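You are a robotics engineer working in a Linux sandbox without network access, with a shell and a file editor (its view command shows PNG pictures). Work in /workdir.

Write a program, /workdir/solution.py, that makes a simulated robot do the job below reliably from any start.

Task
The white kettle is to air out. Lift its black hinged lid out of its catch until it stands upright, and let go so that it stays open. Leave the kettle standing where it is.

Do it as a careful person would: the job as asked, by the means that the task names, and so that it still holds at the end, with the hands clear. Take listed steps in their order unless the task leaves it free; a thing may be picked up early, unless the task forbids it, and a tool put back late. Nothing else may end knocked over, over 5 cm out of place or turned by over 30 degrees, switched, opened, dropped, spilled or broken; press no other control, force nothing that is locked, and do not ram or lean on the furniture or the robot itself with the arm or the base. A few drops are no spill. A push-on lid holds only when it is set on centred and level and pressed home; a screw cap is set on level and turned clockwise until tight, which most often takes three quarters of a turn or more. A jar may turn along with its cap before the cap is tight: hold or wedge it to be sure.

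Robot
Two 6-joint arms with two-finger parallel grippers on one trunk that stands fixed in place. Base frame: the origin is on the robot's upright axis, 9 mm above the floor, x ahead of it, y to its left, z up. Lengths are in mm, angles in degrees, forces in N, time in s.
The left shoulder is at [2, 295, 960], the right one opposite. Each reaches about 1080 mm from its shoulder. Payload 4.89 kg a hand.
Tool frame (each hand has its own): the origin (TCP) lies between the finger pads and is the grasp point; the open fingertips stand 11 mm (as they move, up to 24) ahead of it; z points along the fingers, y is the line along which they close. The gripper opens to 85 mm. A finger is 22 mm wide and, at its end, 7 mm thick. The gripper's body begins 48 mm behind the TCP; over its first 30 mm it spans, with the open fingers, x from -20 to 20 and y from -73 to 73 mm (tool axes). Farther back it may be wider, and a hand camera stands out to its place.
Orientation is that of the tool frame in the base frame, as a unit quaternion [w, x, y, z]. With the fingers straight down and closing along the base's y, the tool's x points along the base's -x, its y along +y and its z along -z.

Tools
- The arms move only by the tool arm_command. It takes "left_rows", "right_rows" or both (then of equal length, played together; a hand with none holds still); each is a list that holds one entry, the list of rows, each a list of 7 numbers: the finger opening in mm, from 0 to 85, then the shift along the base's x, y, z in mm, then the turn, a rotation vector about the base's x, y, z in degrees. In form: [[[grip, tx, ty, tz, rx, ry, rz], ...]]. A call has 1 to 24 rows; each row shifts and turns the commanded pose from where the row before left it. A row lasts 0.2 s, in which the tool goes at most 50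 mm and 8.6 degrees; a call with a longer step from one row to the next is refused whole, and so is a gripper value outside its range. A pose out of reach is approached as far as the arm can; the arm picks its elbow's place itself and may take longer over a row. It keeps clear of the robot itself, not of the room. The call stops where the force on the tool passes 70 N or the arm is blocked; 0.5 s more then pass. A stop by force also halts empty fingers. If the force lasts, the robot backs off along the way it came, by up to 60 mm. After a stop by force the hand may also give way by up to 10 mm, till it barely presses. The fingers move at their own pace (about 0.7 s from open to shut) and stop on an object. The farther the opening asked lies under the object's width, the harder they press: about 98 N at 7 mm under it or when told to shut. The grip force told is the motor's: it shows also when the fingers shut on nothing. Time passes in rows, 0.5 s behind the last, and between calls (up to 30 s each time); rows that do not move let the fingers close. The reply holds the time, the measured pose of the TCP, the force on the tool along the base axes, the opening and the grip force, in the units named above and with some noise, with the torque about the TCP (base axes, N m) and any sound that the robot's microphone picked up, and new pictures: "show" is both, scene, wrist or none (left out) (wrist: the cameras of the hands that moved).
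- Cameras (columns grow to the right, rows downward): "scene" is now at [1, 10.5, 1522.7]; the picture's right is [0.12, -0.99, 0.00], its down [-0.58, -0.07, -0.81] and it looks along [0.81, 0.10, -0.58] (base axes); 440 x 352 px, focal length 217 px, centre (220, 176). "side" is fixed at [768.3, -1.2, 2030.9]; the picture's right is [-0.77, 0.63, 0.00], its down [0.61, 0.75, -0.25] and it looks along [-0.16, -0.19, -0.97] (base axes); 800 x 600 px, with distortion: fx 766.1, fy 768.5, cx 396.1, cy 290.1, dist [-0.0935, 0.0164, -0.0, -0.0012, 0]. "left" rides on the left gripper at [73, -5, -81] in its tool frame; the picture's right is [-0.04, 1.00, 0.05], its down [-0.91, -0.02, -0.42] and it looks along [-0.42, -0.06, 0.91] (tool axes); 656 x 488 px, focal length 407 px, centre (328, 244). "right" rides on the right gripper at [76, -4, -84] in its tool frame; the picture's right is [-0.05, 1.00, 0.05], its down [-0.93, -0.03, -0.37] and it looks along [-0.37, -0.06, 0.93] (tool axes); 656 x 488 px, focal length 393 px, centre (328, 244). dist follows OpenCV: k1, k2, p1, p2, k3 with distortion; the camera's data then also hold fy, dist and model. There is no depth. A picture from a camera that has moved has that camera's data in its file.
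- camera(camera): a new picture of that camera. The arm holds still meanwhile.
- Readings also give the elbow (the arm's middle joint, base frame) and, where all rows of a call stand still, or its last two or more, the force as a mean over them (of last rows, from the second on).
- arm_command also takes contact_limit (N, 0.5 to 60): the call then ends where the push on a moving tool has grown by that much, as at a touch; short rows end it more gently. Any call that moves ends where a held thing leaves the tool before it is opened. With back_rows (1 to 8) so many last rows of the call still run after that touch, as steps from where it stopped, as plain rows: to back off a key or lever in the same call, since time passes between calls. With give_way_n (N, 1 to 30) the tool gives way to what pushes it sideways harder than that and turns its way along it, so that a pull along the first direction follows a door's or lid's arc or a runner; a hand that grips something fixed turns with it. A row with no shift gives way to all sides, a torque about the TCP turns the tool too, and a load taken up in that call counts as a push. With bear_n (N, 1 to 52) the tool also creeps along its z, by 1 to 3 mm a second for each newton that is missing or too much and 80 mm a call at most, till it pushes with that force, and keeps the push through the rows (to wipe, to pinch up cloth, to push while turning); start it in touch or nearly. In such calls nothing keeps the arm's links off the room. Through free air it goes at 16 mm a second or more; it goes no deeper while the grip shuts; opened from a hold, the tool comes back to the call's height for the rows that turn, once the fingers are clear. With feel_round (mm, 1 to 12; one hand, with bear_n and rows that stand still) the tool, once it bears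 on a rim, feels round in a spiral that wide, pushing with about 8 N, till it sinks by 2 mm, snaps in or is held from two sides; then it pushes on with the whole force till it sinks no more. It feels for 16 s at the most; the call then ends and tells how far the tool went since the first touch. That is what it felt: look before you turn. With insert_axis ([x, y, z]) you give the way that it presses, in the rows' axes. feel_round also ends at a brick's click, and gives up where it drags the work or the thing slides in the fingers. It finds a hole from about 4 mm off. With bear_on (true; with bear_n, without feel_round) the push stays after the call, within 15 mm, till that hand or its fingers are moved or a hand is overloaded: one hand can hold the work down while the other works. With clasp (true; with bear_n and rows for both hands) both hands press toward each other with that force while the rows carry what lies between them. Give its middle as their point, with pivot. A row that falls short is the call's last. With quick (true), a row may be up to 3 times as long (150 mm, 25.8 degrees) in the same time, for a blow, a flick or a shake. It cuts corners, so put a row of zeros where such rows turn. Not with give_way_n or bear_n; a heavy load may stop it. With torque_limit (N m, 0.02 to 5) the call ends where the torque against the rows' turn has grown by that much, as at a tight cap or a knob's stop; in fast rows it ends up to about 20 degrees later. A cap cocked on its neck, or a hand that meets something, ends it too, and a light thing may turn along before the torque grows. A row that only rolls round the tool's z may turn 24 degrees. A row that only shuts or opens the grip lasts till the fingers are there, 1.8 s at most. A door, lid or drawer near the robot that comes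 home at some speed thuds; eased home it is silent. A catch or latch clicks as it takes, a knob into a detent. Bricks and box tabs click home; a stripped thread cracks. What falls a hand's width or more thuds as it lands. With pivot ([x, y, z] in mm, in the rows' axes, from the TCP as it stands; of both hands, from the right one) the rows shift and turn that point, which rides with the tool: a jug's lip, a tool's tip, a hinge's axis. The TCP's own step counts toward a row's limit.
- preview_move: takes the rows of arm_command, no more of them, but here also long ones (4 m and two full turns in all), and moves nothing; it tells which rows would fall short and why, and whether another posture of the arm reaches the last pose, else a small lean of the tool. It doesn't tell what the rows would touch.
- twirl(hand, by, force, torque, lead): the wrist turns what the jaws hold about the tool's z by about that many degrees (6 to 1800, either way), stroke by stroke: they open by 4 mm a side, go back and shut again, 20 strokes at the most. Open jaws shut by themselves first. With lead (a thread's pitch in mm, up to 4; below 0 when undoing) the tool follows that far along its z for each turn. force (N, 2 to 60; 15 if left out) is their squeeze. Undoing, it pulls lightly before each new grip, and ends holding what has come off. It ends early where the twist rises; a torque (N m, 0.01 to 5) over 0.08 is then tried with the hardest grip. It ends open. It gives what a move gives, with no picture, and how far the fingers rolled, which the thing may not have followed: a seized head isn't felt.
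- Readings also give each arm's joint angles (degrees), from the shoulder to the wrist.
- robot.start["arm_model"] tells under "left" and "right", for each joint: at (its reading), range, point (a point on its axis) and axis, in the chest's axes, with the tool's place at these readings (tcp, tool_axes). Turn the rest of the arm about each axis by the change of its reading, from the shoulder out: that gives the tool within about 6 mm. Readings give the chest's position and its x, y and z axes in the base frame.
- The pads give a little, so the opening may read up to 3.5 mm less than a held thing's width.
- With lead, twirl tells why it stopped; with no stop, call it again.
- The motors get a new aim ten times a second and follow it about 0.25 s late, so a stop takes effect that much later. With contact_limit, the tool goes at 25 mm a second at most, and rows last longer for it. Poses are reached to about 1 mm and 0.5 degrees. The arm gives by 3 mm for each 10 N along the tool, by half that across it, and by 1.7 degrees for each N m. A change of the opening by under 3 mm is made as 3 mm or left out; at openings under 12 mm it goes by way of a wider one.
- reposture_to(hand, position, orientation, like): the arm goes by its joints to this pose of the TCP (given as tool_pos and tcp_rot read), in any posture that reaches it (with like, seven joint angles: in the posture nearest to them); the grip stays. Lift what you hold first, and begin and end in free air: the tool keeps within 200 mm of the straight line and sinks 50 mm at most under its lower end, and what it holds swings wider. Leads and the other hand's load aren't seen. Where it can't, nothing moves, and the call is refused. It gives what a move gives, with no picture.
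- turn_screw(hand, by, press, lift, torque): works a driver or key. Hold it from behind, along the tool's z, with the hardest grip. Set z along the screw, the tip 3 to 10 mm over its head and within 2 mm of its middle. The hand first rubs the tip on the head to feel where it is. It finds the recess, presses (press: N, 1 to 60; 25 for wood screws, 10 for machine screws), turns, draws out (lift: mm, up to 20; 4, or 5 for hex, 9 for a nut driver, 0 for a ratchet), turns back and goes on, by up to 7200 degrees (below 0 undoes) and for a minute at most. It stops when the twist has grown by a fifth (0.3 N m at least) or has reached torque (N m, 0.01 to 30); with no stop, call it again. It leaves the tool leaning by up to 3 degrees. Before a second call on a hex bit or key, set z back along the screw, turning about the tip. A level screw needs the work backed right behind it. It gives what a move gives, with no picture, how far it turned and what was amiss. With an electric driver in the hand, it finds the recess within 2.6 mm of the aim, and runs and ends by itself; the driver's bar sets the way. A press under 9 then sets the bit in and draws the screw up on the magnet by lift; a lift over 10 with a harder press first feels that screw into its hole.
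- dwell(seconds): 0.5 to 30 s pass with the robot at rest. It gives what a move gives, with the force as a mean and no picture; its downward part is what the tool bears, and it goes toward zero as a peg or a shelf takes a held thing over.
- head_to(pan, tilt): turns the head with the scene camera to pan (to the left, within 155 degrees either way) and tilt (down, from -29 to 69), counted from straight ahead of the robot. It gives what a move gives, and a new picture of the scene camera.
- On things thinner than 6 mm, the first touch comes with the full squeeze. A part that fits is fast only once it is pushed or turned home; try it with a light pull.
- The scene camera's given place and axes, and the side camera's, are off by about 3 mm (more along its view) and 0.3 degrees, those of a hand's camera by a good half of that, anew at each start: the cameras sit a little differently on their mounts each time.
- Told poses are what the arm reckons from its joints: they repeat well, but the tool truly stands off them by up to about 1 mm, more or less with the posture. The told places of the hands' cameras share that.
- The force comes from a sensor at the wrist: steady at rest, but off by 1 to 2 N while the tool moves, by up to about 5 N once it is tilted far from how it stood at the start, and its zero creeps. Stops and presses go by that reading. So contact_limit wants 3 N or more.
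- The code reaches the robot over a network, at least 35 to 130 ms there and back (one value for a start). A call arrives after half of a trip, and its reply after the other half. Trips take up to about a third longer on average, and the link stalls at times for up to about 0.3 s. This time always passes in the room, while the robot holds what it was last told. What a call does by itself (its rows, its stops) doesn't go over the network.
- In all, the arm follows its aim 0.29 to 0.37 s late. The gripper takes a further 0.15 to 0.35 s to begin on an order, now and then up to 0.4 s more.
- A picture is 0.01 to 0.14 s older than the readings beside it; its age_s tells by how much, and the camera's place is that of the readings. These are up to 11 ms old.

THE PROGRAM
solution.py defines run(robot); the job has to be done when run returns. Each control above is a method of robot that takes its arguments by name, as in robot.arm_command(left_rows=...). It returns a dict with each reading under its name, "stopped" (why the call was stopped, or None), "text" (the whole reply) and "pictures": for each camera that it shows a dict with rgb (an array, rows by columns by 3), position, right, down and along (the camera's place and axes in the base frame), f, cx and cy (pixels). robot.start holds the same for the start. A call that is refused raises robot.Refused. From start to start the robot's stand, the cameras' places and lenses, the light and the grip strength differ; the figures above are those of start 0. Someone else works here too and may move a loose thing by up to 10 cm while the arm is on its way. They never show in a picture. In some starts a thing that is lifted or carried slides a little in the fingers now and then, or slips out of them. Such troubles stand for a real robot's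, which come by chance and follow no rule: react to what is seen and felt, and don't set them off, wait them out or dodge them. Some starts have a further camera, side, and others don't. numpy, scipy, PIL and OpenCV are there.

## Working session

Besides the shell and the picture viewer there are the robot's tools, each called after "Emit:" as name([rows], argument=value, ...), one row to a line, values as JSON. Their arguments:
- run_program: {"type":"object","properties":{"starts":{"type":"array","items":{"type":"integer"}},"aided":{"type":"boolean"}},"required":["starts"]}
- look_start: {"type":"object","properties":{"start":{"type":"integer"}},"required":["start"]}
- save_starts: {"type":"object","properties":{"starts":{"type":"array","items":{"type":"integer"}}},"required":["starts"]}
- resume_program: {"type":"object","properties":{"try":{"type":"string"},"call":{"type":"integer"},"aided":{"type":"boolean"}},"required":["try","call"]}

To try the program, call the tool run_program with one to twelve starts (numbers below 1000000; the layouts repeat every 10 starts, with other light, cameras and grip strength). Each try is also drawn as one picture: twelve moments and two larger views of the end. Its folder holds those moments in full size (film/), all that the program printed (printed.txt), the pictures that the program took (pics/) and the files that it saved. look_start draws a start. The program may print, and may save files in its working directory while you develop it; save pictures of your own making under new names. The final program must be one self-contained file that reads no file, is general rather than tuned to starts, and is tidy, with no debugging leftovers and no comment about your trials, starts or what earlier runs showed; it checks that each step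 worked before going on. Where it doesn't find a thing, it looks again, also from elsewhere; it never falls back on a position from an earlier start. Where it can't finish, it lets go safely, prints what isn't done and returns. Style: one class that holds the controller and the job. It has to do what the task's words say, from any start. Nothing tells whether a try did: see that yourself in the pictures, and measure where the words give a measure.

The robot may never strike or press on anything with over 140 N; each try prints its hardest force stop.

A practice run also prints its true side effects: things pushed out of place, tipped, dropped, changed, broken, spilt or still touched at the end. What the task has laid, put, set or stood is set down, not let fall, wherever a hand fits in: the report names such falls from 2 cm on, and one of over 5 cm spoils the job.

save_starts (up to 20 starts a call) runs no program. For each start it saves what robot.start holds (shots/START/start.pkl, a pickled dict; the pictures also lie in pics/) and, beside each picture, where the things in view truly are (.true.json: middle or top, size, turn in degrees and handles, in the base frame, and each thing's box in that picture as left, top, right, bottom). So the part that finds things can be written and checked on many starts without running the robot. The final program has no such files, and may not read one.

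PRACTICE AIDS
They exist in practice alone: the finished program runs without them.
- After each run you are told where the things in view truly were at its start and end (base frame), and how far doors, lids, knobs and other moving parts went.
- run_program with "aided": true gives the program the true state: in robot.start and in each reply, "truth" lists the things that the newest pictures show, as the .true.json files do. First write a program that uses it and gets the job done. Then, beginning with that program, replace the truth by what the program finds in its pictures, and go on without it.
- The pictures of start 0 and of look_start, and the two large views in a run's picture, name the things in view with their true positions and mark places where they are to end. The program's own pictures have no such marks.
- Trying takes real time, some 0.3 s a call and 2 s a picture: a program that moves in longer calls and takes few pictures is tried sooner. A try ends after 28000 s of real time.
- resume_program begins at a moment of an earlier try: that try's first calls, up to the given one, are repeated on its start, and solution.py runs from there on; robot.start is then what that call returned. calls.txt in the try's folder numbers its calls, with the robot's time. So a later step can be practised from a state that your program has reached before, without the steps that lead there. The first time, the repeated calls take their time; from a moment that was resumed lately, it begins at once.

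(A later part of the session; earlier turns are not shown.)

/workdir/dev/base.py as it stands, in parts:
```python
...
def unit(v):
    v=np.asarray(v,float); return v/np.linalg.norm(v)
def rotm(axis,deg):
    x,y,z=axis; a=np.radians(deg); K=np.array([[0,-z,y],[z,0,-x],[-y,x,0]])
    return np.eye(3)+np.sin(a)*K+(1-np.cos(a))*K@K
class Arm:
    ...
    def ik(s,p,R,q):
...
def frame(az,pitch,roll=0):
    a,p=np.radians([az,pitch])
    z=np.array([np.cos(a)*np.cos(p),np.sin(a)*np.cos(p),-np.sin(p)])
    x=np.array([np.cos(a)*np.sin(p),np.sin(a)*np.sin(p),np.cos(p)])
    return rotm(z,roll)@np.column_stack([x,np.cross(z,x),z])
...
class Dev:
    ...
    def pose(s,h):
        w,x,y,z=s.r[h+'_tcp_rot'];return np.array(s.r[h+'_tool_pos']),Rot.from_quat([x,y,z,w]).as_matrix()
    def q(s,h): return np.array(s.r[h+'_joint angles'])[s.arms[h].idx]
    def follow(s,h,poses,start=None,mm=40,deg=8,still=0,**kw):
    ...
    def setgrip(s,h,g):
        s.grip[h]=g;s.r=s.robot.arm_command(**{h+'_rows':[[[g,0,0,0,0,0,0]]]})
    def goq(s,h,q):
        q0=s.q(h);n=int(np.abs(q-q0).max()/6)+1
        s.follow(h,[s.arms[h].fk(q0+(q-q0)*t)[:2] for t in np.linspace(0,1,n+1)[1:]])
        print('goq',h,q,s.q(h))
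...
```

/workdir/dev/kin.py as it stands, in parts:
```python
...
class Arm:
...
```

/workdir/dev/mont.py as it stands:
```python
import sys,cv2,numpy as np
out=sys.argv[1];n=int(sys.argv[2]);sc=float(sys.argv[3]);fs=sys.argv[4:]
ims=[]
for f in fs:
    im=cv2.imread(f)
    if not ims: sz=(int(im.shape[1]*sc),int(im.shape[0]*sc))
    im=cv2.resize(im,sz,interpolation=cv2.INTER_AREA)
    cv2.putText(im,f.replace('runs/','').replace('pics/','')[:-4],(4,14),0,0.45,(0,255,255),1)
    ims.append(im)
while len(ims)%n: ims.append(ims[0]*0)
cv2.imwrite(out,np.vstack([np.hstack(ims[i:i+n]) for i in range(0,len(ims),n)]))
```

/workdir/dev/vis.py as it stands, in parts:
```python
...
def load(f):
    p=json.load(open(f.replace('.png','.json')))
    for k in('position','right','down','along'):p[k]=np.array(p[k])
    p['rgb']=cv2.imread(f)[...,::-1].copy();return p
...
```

```bash
cd /workdir && cat >> dev/base.py <<'EOF'
    def plan2(s,k,pv,ax):
        az0=np.degrees(np.arctan2(ax[1],ax[0]));u=np.cross([0,0,1],ax);best=None
        A=s.arms['right']
        for pitch in(25,32,40):
            for dl in range(-45,31,5):
                R=frame(az0+dl,pitch);q=np.array([25,30,60,120,90,-170.]);Q=[]
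                for th in(0,28,56,84):
                    r=rotm(ax,th);q=A.ik(pv+r@(k-8*R[:,2]-pv),r@R,q)
                    if q is None:break
                    Q.append(q)
                else:
                    Q=np.array(Q);m=min(((Q-A.rng[:,0]).min())*3,(A.rng[:,1]-Q).min()*3,Q[:,2].min()-15,70-np.abs(Q[:,4]-90).max(),30)-abs(dl-10)*.2+pitch*.05
                    if best is None or m>best[0]:best=(m,R,Q,pitch,dl)
        A=s.arms['left'];b2=None
        tip=pv+u*(58+64)+[0,0,4]
        for dl in range(-60,20,5):
            R=frame(az0+dl,15,-90);p=tip-24*R[:,2];q=A.ik(p,R,np.array([25,30,60,150,90,-90.]))
            if q is None:continue
            m=min(q[2]-15,70-abs(q[4]-90),15)-dl*.3
            if b2 is None or m>b2[0]:b2=(m,p,R,q,dl)
        return best,b2
def extra(r): return [l for l in r['text'].split('\n') if not l.startswith(('left','right','chest','head','clock','truth','pic'))]
EOF
cp dev/base.py solution.py; cat >> solution.py <<'EOF'
def run(robot):
    s=Dev(robot);T=robot.start['truth'][0]
    k=np.array(T['handles'][0]);ax=unit(T['axis']);pv=np.array(T['pivot'])
    (m,R,Q,pitch,dl),(m2,p2,R2,q2,dl2)=s.plan2(k,pv,ax);print(m,pitch,dl,m2,dl2)
    h,o='right','left'
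    s.grip[o]=0;s.grip[h]=42
    s.goq(o,s.arms[o].ik(p2-R2[:,2]*60+[-60,0,60],R2,q2))
    pre=k-R[:,2]*70+[0,0,20]
    s.goq(h,s.arms[h].ik(pre+[-70,0,30],R,Q[0]))
    s.follow(o,[(p2+[0,0,20],R2)],mm=20,still=3,show='wrist');f1=np.array(s.r[o+'_mean force'])
    s.follow(o,[(p2-[0,0,20],R2)],mm=2,contact_limit=5);print('touch',s.pose(o)[0]-p2,s.r[o+'_force']-f1)
    for i in range(5):
        s.r=robot.arm_command(left_rows=[[[0,0,0,-1.2,0,0,0]]+[[0]*7]*2]);f=s.r[o+'_mean force']-f1;print(s.pose(o)[0]-p2,f)
        if f[2]>18:break
    s.follow(h,[(pre,R)],show='wrist')
    g=k-R[:,2]*8+[0,0,2]
    s.follow(h,[(g,R)],mm=15,still=3,show='both');f0=np.array(s.r[h+'_mean force']);print(s.pose(h)[0]-g,extra(s.r),s.r['truth'][0]['pivot']-pv)
    robot.camera(camera='left');robot.camera(camera='side')
    s.setgrip(h,17);s.follow(h,[],still=3);print(s.r[h+'_grip_width'],s.r[h+'_gripper_force'],np.array(s.r[h+'_mean force'])-f0)
    arc=lambda th:(pv+rotm(ax,th)@(g-pv),rotm(ax,th)@R)
    t0=0
    for th in[2,4,5,6,7,8,10,12,15,20,40,60,76,82,85]:
        show=th in(20,60,82,85)
        s.follow(h,[arc(t) for t in np.linspace(t0,th,2+(th-t0)//3)[1:]],start=arc(t0),still=2,**({'show':'wrist'} if show else {}));t0=th
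        T=s.r['truth'][0] if show else {}
        print(th,s.r[h+'_force']-f0,s.r[h+'_wrist_torque'],s.r[o+'_force']-f1,s.pose(h)[0]-arc(th)[0],T.get('now',''),T['pivot']-pv if T else '',*extra(s.r))
        if s.r['stopped']:break
    s.setgrip(h,45)
    p,R3=s.pose(h)
    s.follow(h,[(p-R3[:,2]*100,R3)],mm=15)
    s.follow(o,[(p2+[0,0,20],R2),(p2-R2[:,2]*60+[-60,0,60],R2)],mm=15)
EOF
```

```text
(no output)
```

Emit:
run_program(starts=[0,8], aided=true)

```text
start 0: the program ran to its end; ended at 66 s after 35 calls; force stops 0; side effects: none; picture: runs/005_start0/film.png
truly, at the start (base frame, mm): kettle lid middle [893.0, -104.0, 1105.0], turned to -0.0 degrees (shut 0.0, open 82.0)
truly, at the end (base frame, mm): kettle lid middle [859.0, -139.0, 1163.0], turned to 81.7 degrees (shut 0.0, open 82.0); kettle middle [873.0, -124.0, 1004.0], turned -134.0 degrees; kettle switch middle [787.0, -73.0, 928.0], turned to 0.0 degrees (shut 0.0, open 14.0); sponge middle [923.0, -325.0, 923.0]; dishwasher program dial middle [808.0, 10.0, 793.0], turned to 0.0 degrees (shut 0.0, open 240.0); mug middle [1144.0, -98.0, 1454.0], turned -83.0 degrees; red kalanchoe middle [1185.0, -35.0, 1062.0], turned -93.0 degrees
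truly, parts that move: kettle lid turns from 0 (shut) to 82 (open) degrees: -0 at the start, -0 to 82 on the way, 81.7 at the end; kettle switch turns from 0 (shut) to 14 (open) degrees: -0 at the start, -0 to -0 on the way, 0 at the end; dishwasher program dial turns from 0 (shut) to 240 (open) degrees: 0 at the start, 0 to 0 on the way, 0 at the end; dishwasher power button slides from 0 (shut) to 2 (open) mm: -0 at the start, -0 to -0 on the way, -0 at the end; dishwasher start button slides from 0 (shut) to 2 (open) mm: -0 at the start, -0 to -0 on the way, -0 at the end
30.10812968242019 40 15 21.0 -20
goq left [   4.9   40.5   67.1  169.6   33.5 -113.9] [   4.9   40.4   67.2  169.9   33.7 -113.7]
goq right [  27.5   33.3   55.3  121.5  130.  -135.2] [  27.5   33.1   55.6  121.9  130.1 -135.2]
STOP stopped in row 13 (left hand): the force on the tool changed by as much as was asked; the commanded pose now lies on the row's line, as far along as the tool got
touch [-0.1  0.7  2. ] [ 0.6 -0.3  1. ]
[-0.2  0.8  2. ] [ 0.9 -0.2  3. ]
[-0.2  0.8  2. ] [ 1.6 -0.5  4.8]
[-0.3  0.8  2. ] [ 2.9 -0.9  8.2]
[-0.3  0.8  2. ] [ 3.8 -1.2 10.2]
[-0.3  0.8  2. ] [ 4.5 -1.4 12.3]
[-0.4 -0.   0.4] [] [0. 0. 0.]
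22.7 61.4 [-1.2  1.5  3.1]
2 [3.6 3.7 0. ] [-0.39, 0.41, 0.19] [ 0.8 -0.5 12.3] [-0.3  1.1 -0.9]  
4 [1.1 2.1 0.9] [0.13, -0.14, 0.3] [ 0.   0.7 11.8] [-0.5  0.8 -0. ]  
5 [0.4 2.7 0.4] [0.1, -0.08, 0.44] [ 0.   0.8 11.7] [-0.8  0.7  0.4]  
6 [-1.7  1.6 -1.6] [0.28, -0.14, 0.56] [ 0.2  0.7 11.7] [-0.6  0.5 -0.1]  
7 [-1.3  1.9 -2.1] [0.22, -0.16, 0.53] [-0.2  0.8 11.7] [-0.5  0.9 -0.2]  
8 [ 0.2  2.8 -0.8] [0.16, -0.14, 0.49] [ 0.1  1.  11.8] [-0.7  0.9  0.4]  
10 [-0.6  3.2  0.1] [0.21, -0.16, 0.29] [ 0.   0.6 11.9] [-0.8  0.7  0.5]  
12 [-1.   3.5  0.6] [0.2, -0.1, 0.25] [ 0.3  0.6 11.7] [-0.7  0.4  0.4]  
15 [-0.8  4.1  0. ] [0.27, -0.2, 0.26] [-0.1  0.5 11.6] [-0.9  0.6  0.6]  
20 [-0.6  2.4  0.1] [0.33, -0.11, 0.35] [ 0.4  0.6 11.9] [-0.6  0.5  0.4] 19.2 [ 0. -1.  0.]
40 [-0.7  1.7 -0.6] [0.25, -0.27, 0.44] [-0.1  0.5 11.7] [-0.9  0.2  0.6]  
60 [-2.1  1.7  0.4] [0.2, -0.27, 0.57] [ 0.6  0.4 11.7] [-0.8  0.   0.6] 59.2 [ 0. -1.  0.]
76 [-0.2 -2.3  1.4] [0.16, -0.16, 0.66] [ 0.1  0.8 11.5] [-0.7  0.1  0.7]  
82 [-1.9 -1.6  1.2] [0.01, -0.25, 0.66] [ 0.   0.7 11.4] [-0.7 -0.1  0.6] 81.2 [ 0. -1.  0.]
85 [2.9 2.2 4.5] [-0.49, 0.26, 0.54] [-1.8 -0.1 12. ] [0.5 1.4 1.4] 82.0 [ 0. -1.  0.]

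start 8: the program ran to its end; ended at 65 s after 34 calls; force stops 0; side effects: none; picture: runs/005_start8/film.png
truly, at the start (base frame, mm): kettle lid middle [912.0, 18.0, 1112.0], turned to -0.0 degrees (shut 0.0, open 82.0)
truly, at the end (base frame, mm): kettle lid middle [917.0, 12.0, 1115.0], turned to 2.9 degrees (shut 0.0, open 82.0); kettle middle [929.0, -13.0, 1011.0], turned -64.0 degrees; kettle switch middle [853.0, -77.0, 935.0], turned to 0.0 degrees (shut 0.0, open 14.0); sponge middle [938.0, -257.0, 929.0]; dishwasher program dial middle [792.0, 96.0, 800.0], turned to 0.0 degrees (shut 0.0, open 240.0); mug middle [1186.0, -263.0, 1461.0], turned -134.0 degrees; mug middle [1163.0, 74.0, 1461.0], turned -55.0 degrees; mug middle [1226.0, -120.0, 1461.0], turned -130.0 degrees; wooden trug middle [1224.0, -53.0, 1047.0], turned -84.0 degrees; apple middle [1232.0, -120.0, 993.0], turned -84.0 degrees; kitchen scale middle [1035.0, -402.0, 922.0], turned -84.0 degrees
truly, parts that move: kettle lid turns from 0 (shut) to 82 (open) degrees: -0 at the start, -0 to 73.1 on the way, 2.9 at the end; kettle switch turns from 0 (shut) to 14 (open) degrees: -0 at the start, -0 to -0 on the way, 0 at the end; dishwasher program dial turns from 0 (shut) to 240 (open) degrees: 0 at the start, 0 to 0 on the way, 0 at the end; dishwasher power button slides from 0 (shut) to 2 (open) mm: -0 at the start, -0 to -0 on the way, -0 at the end; dishwasher start button slides from 0 (shut) to 2 (open) mm: -0 at the start, -0 to -0 on the way, -0 at the end
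21.17037228698257 25 -30 33.0 -60
goq left [  4.   19.7 100.2 192.7  61.2 -98.5] [  4.   19.7 100.2 192.8  61.1 -98.7]
goq right [  32.4   33.6   68.8  162.3  122.5 -162.7] [  32.4   33.5   68.6  161.7  122.3 -162.6]
STOP stopped in row 12 (left hand): the force on the tool changed by as much as was asked; the commanded pose now lies on the row's line, as far along as the tool got
touch [-0.1  0.6  2.5] [0.5 0.  1.3]
[-0.1  0.6  2.5] [0.6 0.2 3. ]
[-0.2  0.6  2.4] [1.1 0.1 4.9]
[-0.2  0.6  2.4] [ 2.  -0.1  8.4]
[-0.3  0.6  2.4] [ 2.5 -0.2 10.2]
[-0.3  0.6  2.3] [ 2.9 -0.3 12.1]
[-3.  -2.6  6.1] [] [-2.  3.  0.]
23.7 52.4 [ 1.  8. -1.]
2 [-0.6  8.  -5. ] [0.23, -0.03, 1.72] [10.2  7.9 11.2] [-4.1  2.   2.9]  
4 [-0.7  8.4 -8.8] [0.01, -0.04, 1.12] [ 9.7  5.5 11.7] [-2.8  0.8  0.4]  
5 [  0.2   6.3 -10.4] [0.11, -0.15, 1.37] [ 9.2  4.2 12. ] [-2.3  0.2 -0.8]  
6 [  1.8   7.5 -12.8] [-0.05, -0.04, 1.08] [ 8.2  4.1 11.3] [-1.9  0.9 -2.1]  
7 [  1.8   9.  -14.4] [0.11, 0.11, 0.93] [ 7.6  3.7 11.7] [-1.1  0.6 -3. ]  
8 [  5.4  10.8 -14.3] [0.19, 0.39, 0.58] [ 5.1  1.8 10.9] [-0.7  0.6 -4. ]  
10 [  5.5  11.8 -16.9] [0.04, 0.37, 0.39] [ 4.6  0.7 11. ] [-0.4  1.5 -6.3]  
12 [  4.9  13.4 -19.6] [0.15, 0.31, 0.42] [ 4.5 -0.7 11. ] [ 0.1  2.1 -8.2]  
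15 [  5.5  14.7 -24.8] [0.16, 0.36, 0.45] [ 4.1 -2.8 10.6] [  0.1   2.6 -11.1]  
20 [ 10.3  14.4 -17.8] [0.92, 0.34, 0.3] [ 0.9 -0.9 10.9] [ 0.9  1.4 -6. ] 7.9 [ 6. -3.  1.]
40 [  9.7  16.3 -16.9] [1.0, 0.13, 0.26] [ 2.2 -2.9 10.5] [ 0.7  1.4 -2.8]  
60 [  8.9  15.7 -12. ] [0.5, 0.43, -0.02] [ 1.2 -3.5 10.4] [ 0.   1.6 -0.3] 48.4 [ 6. -5.  0.]
76 [10.4 16.3 -6.3] [0.3, 0.58, -0.06] [ 1.2 -3.1 10.1] [-0.   1.7  2.2]  
82 [ 8.2 15.  -5.5] [0.25, 0.39, -0.05] [ 1.4 -3.1  9.7] [-0.4  1.2  3.2] 70.1 [ 6. -6.  0.]
85 [11.2 15.8 -2.7] [0.29, 0.44, -0.06] [ 1.1 -3.8  9.9] [-0.4  0.9  3.5] 73.1 [ 5. -6.  0.]
```

```bash
cd /workdir && ls runs/005_start8/pics/*.png runs/005_start0/pics/*.png | grep -v 000_ | xargs -n1 basename | tr '\n' ' '; python3 dev/mont.py dev/m.png 3 0.9 $(ls runs/005_start8/pics/*.png | grep -v -E '000_|scene' | sed -n '3,5p') $(ls runs/005_start0/pics/*.png | grep -v -E '000_|scene' | sed -n '3,5p')
```

```text
007_left.png 016_right.png 017_right.png 017_scene.png 018_left.png 019_side.png 033_right.png 036_right.png 039_right.png 040_right.png 006_left.png 015_right.png 017_right.png 017_scene.png 018_left.png 019_side.png 034_right.png 036_right.png 039_right.png 040_right.png 
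```

View /workdir/dev/m.png

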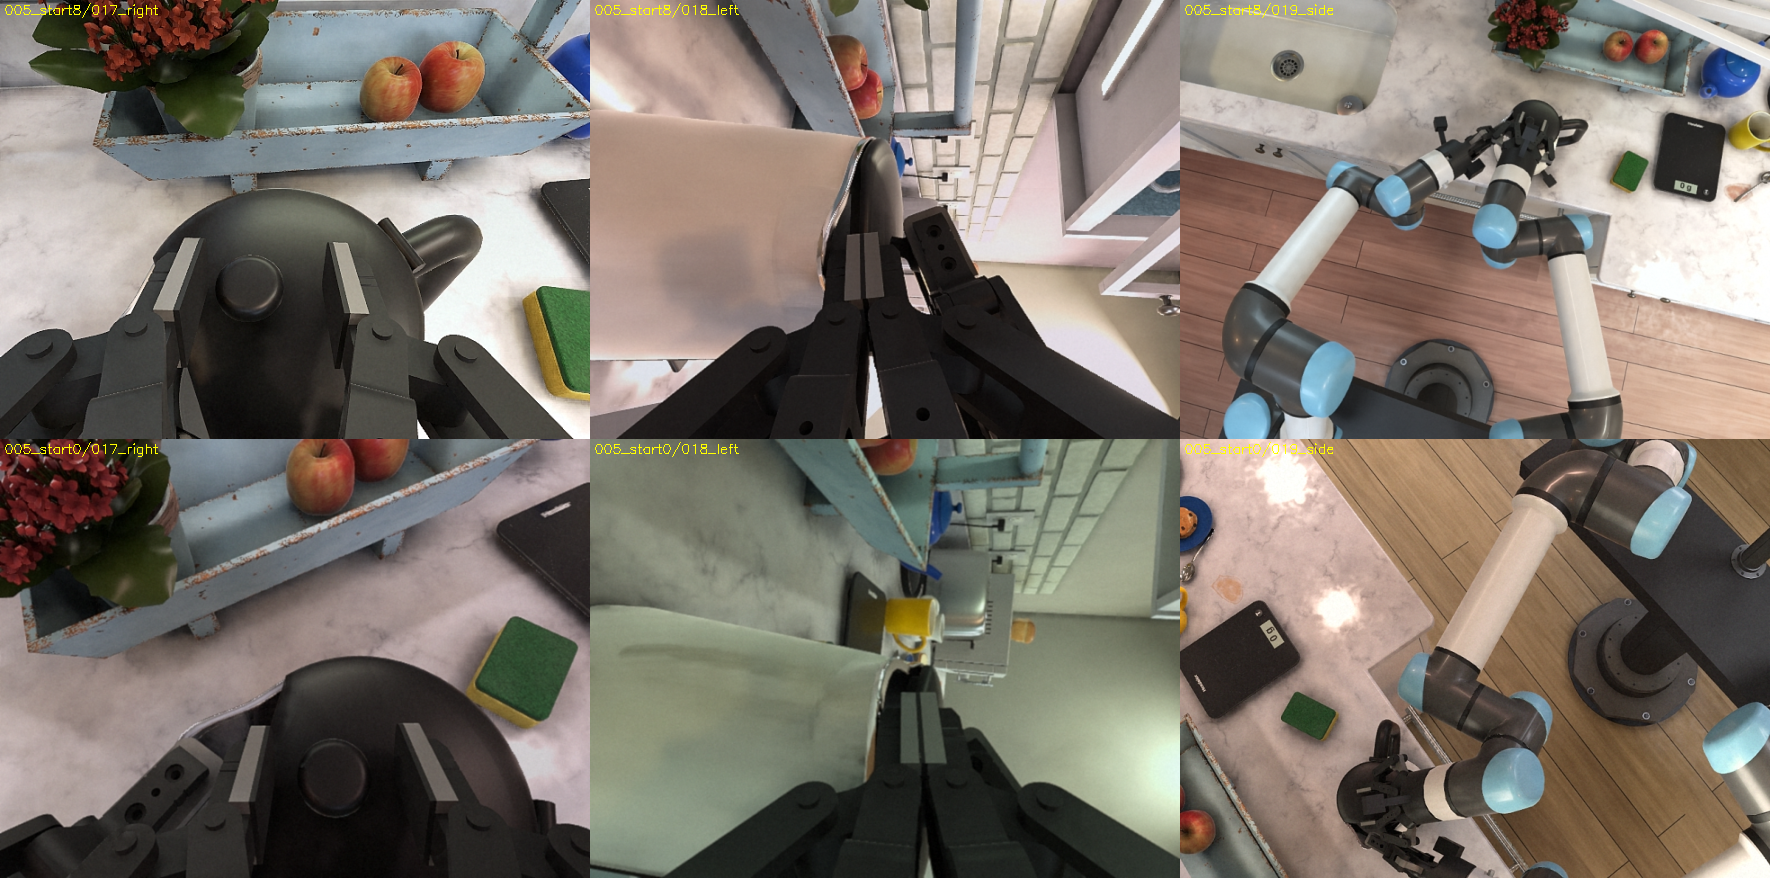

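```bash
cd /workdir && cat > dev/t3.py <<'EOF'
import pickle,itertools,time
import numpy as np
from scipy.spatial.transform import Rotation as Rot
from scipy.spatial.distance import cdist
import sys;sys.path.insert(0,'dev')
from kin import Arm,frame,rotm
np.set_printoptions(precision=0,suppress=True,linewidth=200)
d=pickle.load(open('shots/0/start.pkl','rb'));arms={h:Arm(d,h) for h in('left','right')}
def fk(A,q):
    R=np.tile(np.eye(3),(len(q),1,1));t=np.zeros((len(q),3));P=[];X=[]
    for p,a,dq in zip(A.pt,A.ax,(q-A.at).T):
        P.append(R@p+t);X.append(R@a);R=R@Rot.from_rotvec(np.outer(dq,a),degrees=True).as_matrix();t=P[-1]-R@p
    return R@A.tcp+t,R@A.R,np.stack(P,1),np.stack(X,1)
def ik(A,p,R,q):
    q=np.broadcast_to(q,(len(p),6)).copy()
    for i in range(25):
        pp,RR,P,X=fk(A,q)
        tw=np.arctan2((RR[:,:,1]*R[:,:,0]).sum(1),(RR[:,:,0]*R[:,:,0]).sum(1))
        e=np.c_[(p-pp)/300,np.cross(RR[:,:,2],R[:,:,2])+tw[:,None]*RR[:,:,2]]
        J=np.concatenate([np.cross(X,pp[:,None]-P)/300,X],2)
        dq=np.degrees(np.linalg.solve(J@J.transpose(0,2,1)+1e-3*np.eye(6),J@e[...,None])[...,0])
        q+=dq/np.maximum(1,np.abs(dq[:,:5]).max(1,keepdims=True)/20)
    return q,np.linalg.norm(e,axis=1)<2e-3
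def balls(w):
    yf=w/2+7.5;B=[]
    for s in(1,-1):
        for x in(-5,5):
            B+=[(x,s*(w/2+6),z,7) for z in(-10,0,10,18)]
        for x in(-8,8):
            B+=[(x,s*y,z,7.5) for y,z in[(yf,-21),(yf+9,-24),*np.linspace((yf+17,-27),(58,-70),5)]]
        for x in(-13,13):
            B+=[(x,s*y,z,7) for y,z in np.linspace((yf,-21),(13,-70),6)]
    B+=[(0,0,z,40) for z in range(-105,-290,-25)]+[(80,-5,-94,32)]
    return np.array(B,float)
def margin(A,q):
    return np.min([q[:,2]-12,72-np.abs(q[:,4]-90),3*(174-np.abs(q[:,5])),260-q[:,3]],0)
for c in[(850,-120),(950,-50),(920,120),(980,0)]:
  for az in(-55,-40,-20,0,20,36,50):
    C=np.array([*c,1112.]);K=rotm([0,0,1],az);ax,u,z=K.T;pv=C-58*u;k=C+16*u+23*z
    cand=list(itertools.product(range(-50,31,5),(25,32,40,48),(0,180)))
    R=np.array([frame(az+dl,p,r) for dl,p,r in cand]);p=k-np.array([frame(az+dl,p,0)@[-3,0,16] for dl,p,r in cand])
    A=arms['right'];q=A.at;m=np.full(len(cand),99.)
    for th in(0,30,60,88):
        r=rotm(ax,th);q,ok=ik(A,pv+(p-pv)@r.T,r@R,q)
        if th==0:q[:,5]=(q[:,5]+180)%360-180
        m=np.minimum(m,np.where(ok,margin(A,q),-99))
    c2=list(itertools.product(range(-110,11,10),(5,15),(-90,-20,180)))
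    R2=np.array([frame(az+dl,p,r) for dl,p,r in c2]);p2=C+66*u+7*z-24*R2[:,:,2]
    A=arms['left'];q2,ok=ik(A,p2,R2,A.at);q2[:,5]=(q2[:,5]+180)%360-180;m2=np.where(ok,margin(A,q2),-99)
    B=balls(40);B2=balls(0);res={}
    for i in np.flatnonzero(m>8):
        W=B[:,:3]@R[i].T+p[i]
        for j in np.flatnonzero(m2>8):
            g=(cdist(W,B2[:,:3]@R2[j].T+p2[j])-B[:,3:]-B2[:,3]).min()
            key=(cand[i][2],c2[j][2])
            if key not in res or g>res[key][0]:res[key]=(g,cand[i][:2],c2[j][:2])
    print(c,az,' | '.join('%d/%d: %.0f %d,%d %d,%d'%(*k,v[0],*v[1],*v[2]) for k,v in sorted(res.items())))
EOF
time python3 dev/t3.py
```

```text
(850, -120) -55 0/-90: 12 30,32 -20,15 | 0/-20: 10 30,48 -10,5 | 0/180: 11 30,40 -20,15 | 180/-90: 12 30,32 -20,15 | 180/-20: 10 30,48 -10,5 | 180/180: 11 30,40 -20,15
(850, -120) -40 0/-90: 13 30,32 -30,5 | 0/-20: 14 30,32 -30,5 | 0/180: 13 30,40 -30,5 | 180/-90: 13 30,32 -30,5 | 180/-20: 14 30,32 -30,5 | 180/180: 13 30,40 -30,5
(850, -120) -20 0/-90: 18 -35,48 -50,5 | 0/-20: 18 -35,48 -50,5 | 0/180: 19 -35,48 -50,5 | 180/-90: 18 -30,48 -50,5 | 180/-20: 16 30,32 -50,5 | 180/180: 16 -20,48 -50,5
(850, -120) 0 0/-90: 19 -30,48 -70,5 | 0/-20: 19 -30,48 -70,5 | 0/180: 20 -50,48 -70,5 | 180/-90: 19 -30,48 -70,5 | 180/-20: 19 -30,48 -70,5 | 180/180: 20 -30,48 -70,5
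(850, -120) 20 0/-90: 19 -50,48 -90,5 | 0/-20: 19 -40,48 -90,5 | 0/180: 20 -50,48 -90,5 | 180/-90: 20 30,25 -90,5 | 180/-20: 20 30,25 -90,5 | 180/180: 20 -50,48 -90,5
(850, -120) 36 0/-90: 16 -35,40 -100,5 | 0/-20: 16 -35,40 -100,5 | 0/180: 17 -35,40 -100,5 | 180/-90: 16 -35,40 -100,5 | 180/-20: 16 -35,40 -100,5 | 180/180: 17 -35,40 -100,5
(850, -120) 50 180/-90: 15 -30,32 -110,5 | 180/-20: 14 -30,32 -110,5 | 180/180: 16 -30,32 -110,5
(950, -50) -55 0/-90: 7 30,25 0,5 | 0/-20: -8 30,25 0,5 | 0/180: 2 30,25 0,5 | 180/-90: 7 30,25 0,5 | 180/-20: -8 30,25 0,5 | 180/180: 2 30,25 0,5
(950, -50) -40 0/-90: 12 30,32 -20,5 | 0/-20: 13 30,32 -20,5 | 0/180: 11 30,40 -20,5 | 180/-90: 12 30,32 -20,5 | 180/-20: 13 30,32 -20,5 | 180/180: 11 30,40 -20,5
(950, -50) -20 0/-90: 13 25,48 -40,5 | 0/-20: 13 25,48 -40,5 | 0/180: 13 25,48 -50,15 | 180/-90: 14 30,32 -50,15 | 180/-20: 15 30,32 -40,5 | 180/180: 14 30,32 -50,15
(950, -50) 0 0/-90: 16 -20,40 -60,5 | 0/-20: 16 -20,40 -60,5 | 0/180: 16 -20,40 -60,5 | 180/-90: 17 30,32 -60,5 | 180/-20: 17 30,25 -60,5 | 180/180: 17 30,32 -70,15
(950, -50) 20 0/-90: 17 -25,40 -80,5 | 0/-20: 17 -25,40 -80,5 | 0/180: 18 -25,40 -80,5 | 180/-90: 17 -25,40 -80,5 | 180/-20: 17 -25,40 -80,5 | 180/180: 18 -25,40 -80,5
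(950, -50) 36 180/-90: 17 -10,25 -90,5 | 180/-20: 17 -10,25 -100,5 | 180/180: 17 -10,25 -90,5
(950, -50) 50 
(920, 120) -55 
(920, 120) -40 
(920, 120) -20 0/-90: 13 30,32 -30,5 | 0/-20: 14 30,32 -30,5 | 0/180: 12 30,32 -30,5 | 180/-90: 13 30,32 -30,5 | 180/-20: 14 30,32 -30,5 | 180/180: 12 30,32 -30,5
(920, 120) 0 0/-90: 13 0,25 -50,5 | 0/-20: 13 0,25 -50,5 | 0/180: 13 0,25 -50,5 | 180/-90: 15 30,32 -50,5 | 180/-20: 16 30,32 -50,5 | 180/180: 15 30,40 -50,5
(920, 120) 20 0/-90: 15 -15,32 -70,5 | 0/-20: 15 -15,32 -70,5 | 0/180: 16 -15,32 -70,5 | 180/-90: 16 -5,40 -70,5 | 180/-20: 16 20,25 -70,5 | 180/180: 16 -5,40 -70,5
(920, 120) 36 180/-90: 16 -15,25 -90,5 | 180/-20: 16 -15,25 -90,5 | 180/180: 17 -15,25 -90,5
(920, 120) 50 
(980, 0) -55 
(980, 0) -40 
(980, 0) -20 0/-90: 12 20,32 -40,5 | 0/-20: 13 20,32 -40,5 | 0/180: 12 20,32 -40,5 | 180/-90: 14 30,32 -40,5 | 180/-20: 15 30,32 -40,5 | 180/180: 14 30,32 -40,5
(980, 0) 0 0/-90: 14 -5,32 -60,5 | 0/-20: 14 0,25 -60,5 | 0/180: 14 -5,32 -60,5 | 180/-90: 17 30,32 -60,5 | 180/-20: 17 30,25 -60,5 | 180/180: 16 30,32 -60,5
(980, 0) 20 0/-90: 16 -15,32 -80,5 | 0/-20: 16 -15,32 -80,5 | 0/180: 17 -15,32 -80,5 | 180/-90: 16 -15,32 -80,5 | 180/-20: 16 -15,32 -80,5 | 180/180: 17 -15,32 -80,5
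(980, 0) 36 
(980, 0) 50 
real	0m3.314s
user	0m3.359s
sys	0m0.060s
```

```bash
cd /workdir && sed -n '1,/^for c in/p' dev/t3.py | head -n -1 > dev/t4.py && cat >> dev/t4.py <<'EOF'
H=np.array([(0,u,z,12) for u,z in[(-65,-20),(-75,-20),(-85,-21),(-95,-24),(-105,-32),(-112,-45),(-114,-60),(-114,-80),(-113,-100),(-110,-125)]]+[(0,0,z,r) for z,r in[(-63,66),(-100,70),(-140,75)]]+[(52*np.cos(t),52*np.sin(t),-11,10) for t in np.linspace(0,6.28,24)],float)
for c in[(850,-150),(950,-150),(900,0),(950,0),(1000,0),(870,150),(930,150)]:
  line=[]
  for az in(-55,-45,-35,-20,0,20,35,45,55):
    C=np.array([*c,1115.]);K=rotm([0,0,1],az);ax,u,z=K.T;pv=C-58*u;k=C+16*u+23*z
    cand=list(itertools.product(range(-50,61,5),(12,20,30,40),(0,180)))
    R=np.array([frame(az+dl,p,r) for dl,p,r in cand]);p=k-np.array([frame(az+dl,p,0)@[-3,0,16] for dl,p,r in cand])
    A=arms['right'];q=A.at;m=np.full(len(cand),99.);B=balls(40);B2=balls(0)
    for th in(0,30,60,86):
        r=rotm(ax,th);q,ok=ik(A,pv+(p-pv)@r.T,r@R,q)
        if th==0:q[:,5]=(q[:,5]+180)%360-180
        m=np.minimum(m,np.where(ok,margin(A,q),-99))
    for i in np.flatnonzero(m>0):
        W=(B[:,:3]@R[i].T+p[i]-pv)@r.T+pv
        m[i]=min(m[i],(cdist(W,H[:,:3]@K.T+C)-B[:,3:]-H[:,3]).min()-5)
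    c2=list(itertools.product(range(-110,11,10),(8,),(-90,)))
    R2=np.array([frame(az+dl,p,r) for dl,p,r in c2]);p2=C+66*u+9*z-24*R2[:,:,2]
    A=arms['left'];q2,ok=ik(A,p2,R2,A.at);q2[:,5]=(q2[:,5]+180)%360-180;m2=np.where(ok,margin(A,q2),-99)
    res={}
    for i in np.flatnonzero(m>0):
        W=B[:,:3]@R[i].T+p[i]
        for j in np.flatnonzero(m2>0):
            g=min(m[i],m2[j],(cdist(W,B2[:,:3]@R2[j].T+p2[j])-B[:,3:]-B2[:,3]).min())
            key=cand[i][2]
            if key not in res or g>res[key][0]:res[key]=(g,cand[i][:2],c2[j][:1])
    line.append('%d:'%az+'/'.join('%s%.0f(%d,%d,%d)'%('T' if k==0 else 'B',v[0],*v[1],*v[2]) for k,v in sorted(res.items()) if k==0 or 0 not in res or v[0]>res[0][0]+3))
  print(c,'  '.join(line))
EOF
time python3 dev/t4.py
```

```text
(850, -150) -55:T10(30,30,-10)  -45:T11(30,30,-20)  -35:T12(30,30,-30)  -20:T13(-10,40,-50)  0:T14(-15,40,-60)  20:T13(-35,40,-90)  35:T13(-40,40,-100)  45:T3(-45,30,-110)/B11(-20,12,-110)  55:B7(-25,20,-110)
(950, -150) -55:  -45:T10(35,30,0)  -35:T10(30,30,-10)  -20:T9(15,40,-30)/B13(40,40,-30)  0:T14(-15,40,-60)  20:T13(-35,40,-80)/B17(25,12,-80)  35:T2(-40,20,-110)/B16(5,12,-90)  45:B11(-15,12,-110)  55:B4(-20,12,-110)
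(900, 0) -55:T12(55,40,0)  -45:T12(45,40,-10)  -35:T12(40,40,-20)  -20:T12(25,40,-40)  0:T13(-10,40,-50)  20:T15(-25,40,-70)  35:T10(-30,30,-90)/B17(20,12,-90)  45:B16(5,12,-90)  55:B11(-15,12,-110)
(950, 0) -55:T13(60,40,0)  -45:T12(45,40,-10)  -35:T12(40,40,-20)  -20:T12(25,40,-40)  0:T12(-15,30,-60)  20:T15(-25,40,-70)  35:T1(-30,20,-100)/B16(5,12,-90)  45:B13(-15,12,-100)  55:
(1000, 0) -55:  -45:  -35:T6(40,30,-10)  -20:T6(20,20,-30)/B12(30,30,-30)  0:T7(-5,20,-60)/B13(25,30,-50)  20:T9(-20,30,-80)/B14(0,20,-70)  35:  45:  55:
(870, 150) -55:T2(60,40,0)  -45:T13(60,40,0)  -35:T11(50,40,-10)  -20:T12(30,30,-30)  0:T11(-5,12,-50)  20:T14(-10,40,-60)  35:T11(-25,30,-80)/B15(20,12,-80)  45:T0(-30,20,-100)/B16(5,12,-90)  55:B9(-15,12,-100)
(930, 150) -55:  -45:  -35:  -20:B4(40,30,-30)  0:T5(10,20,-50)/B13(30,30,-40)  20:T5(-10,20,-70)/B13(5,12,-60)  35:B14(-10,12,-80)  45:  55:
real	0m5.450s
user	0m5.622s
sys	0m0.028s
```

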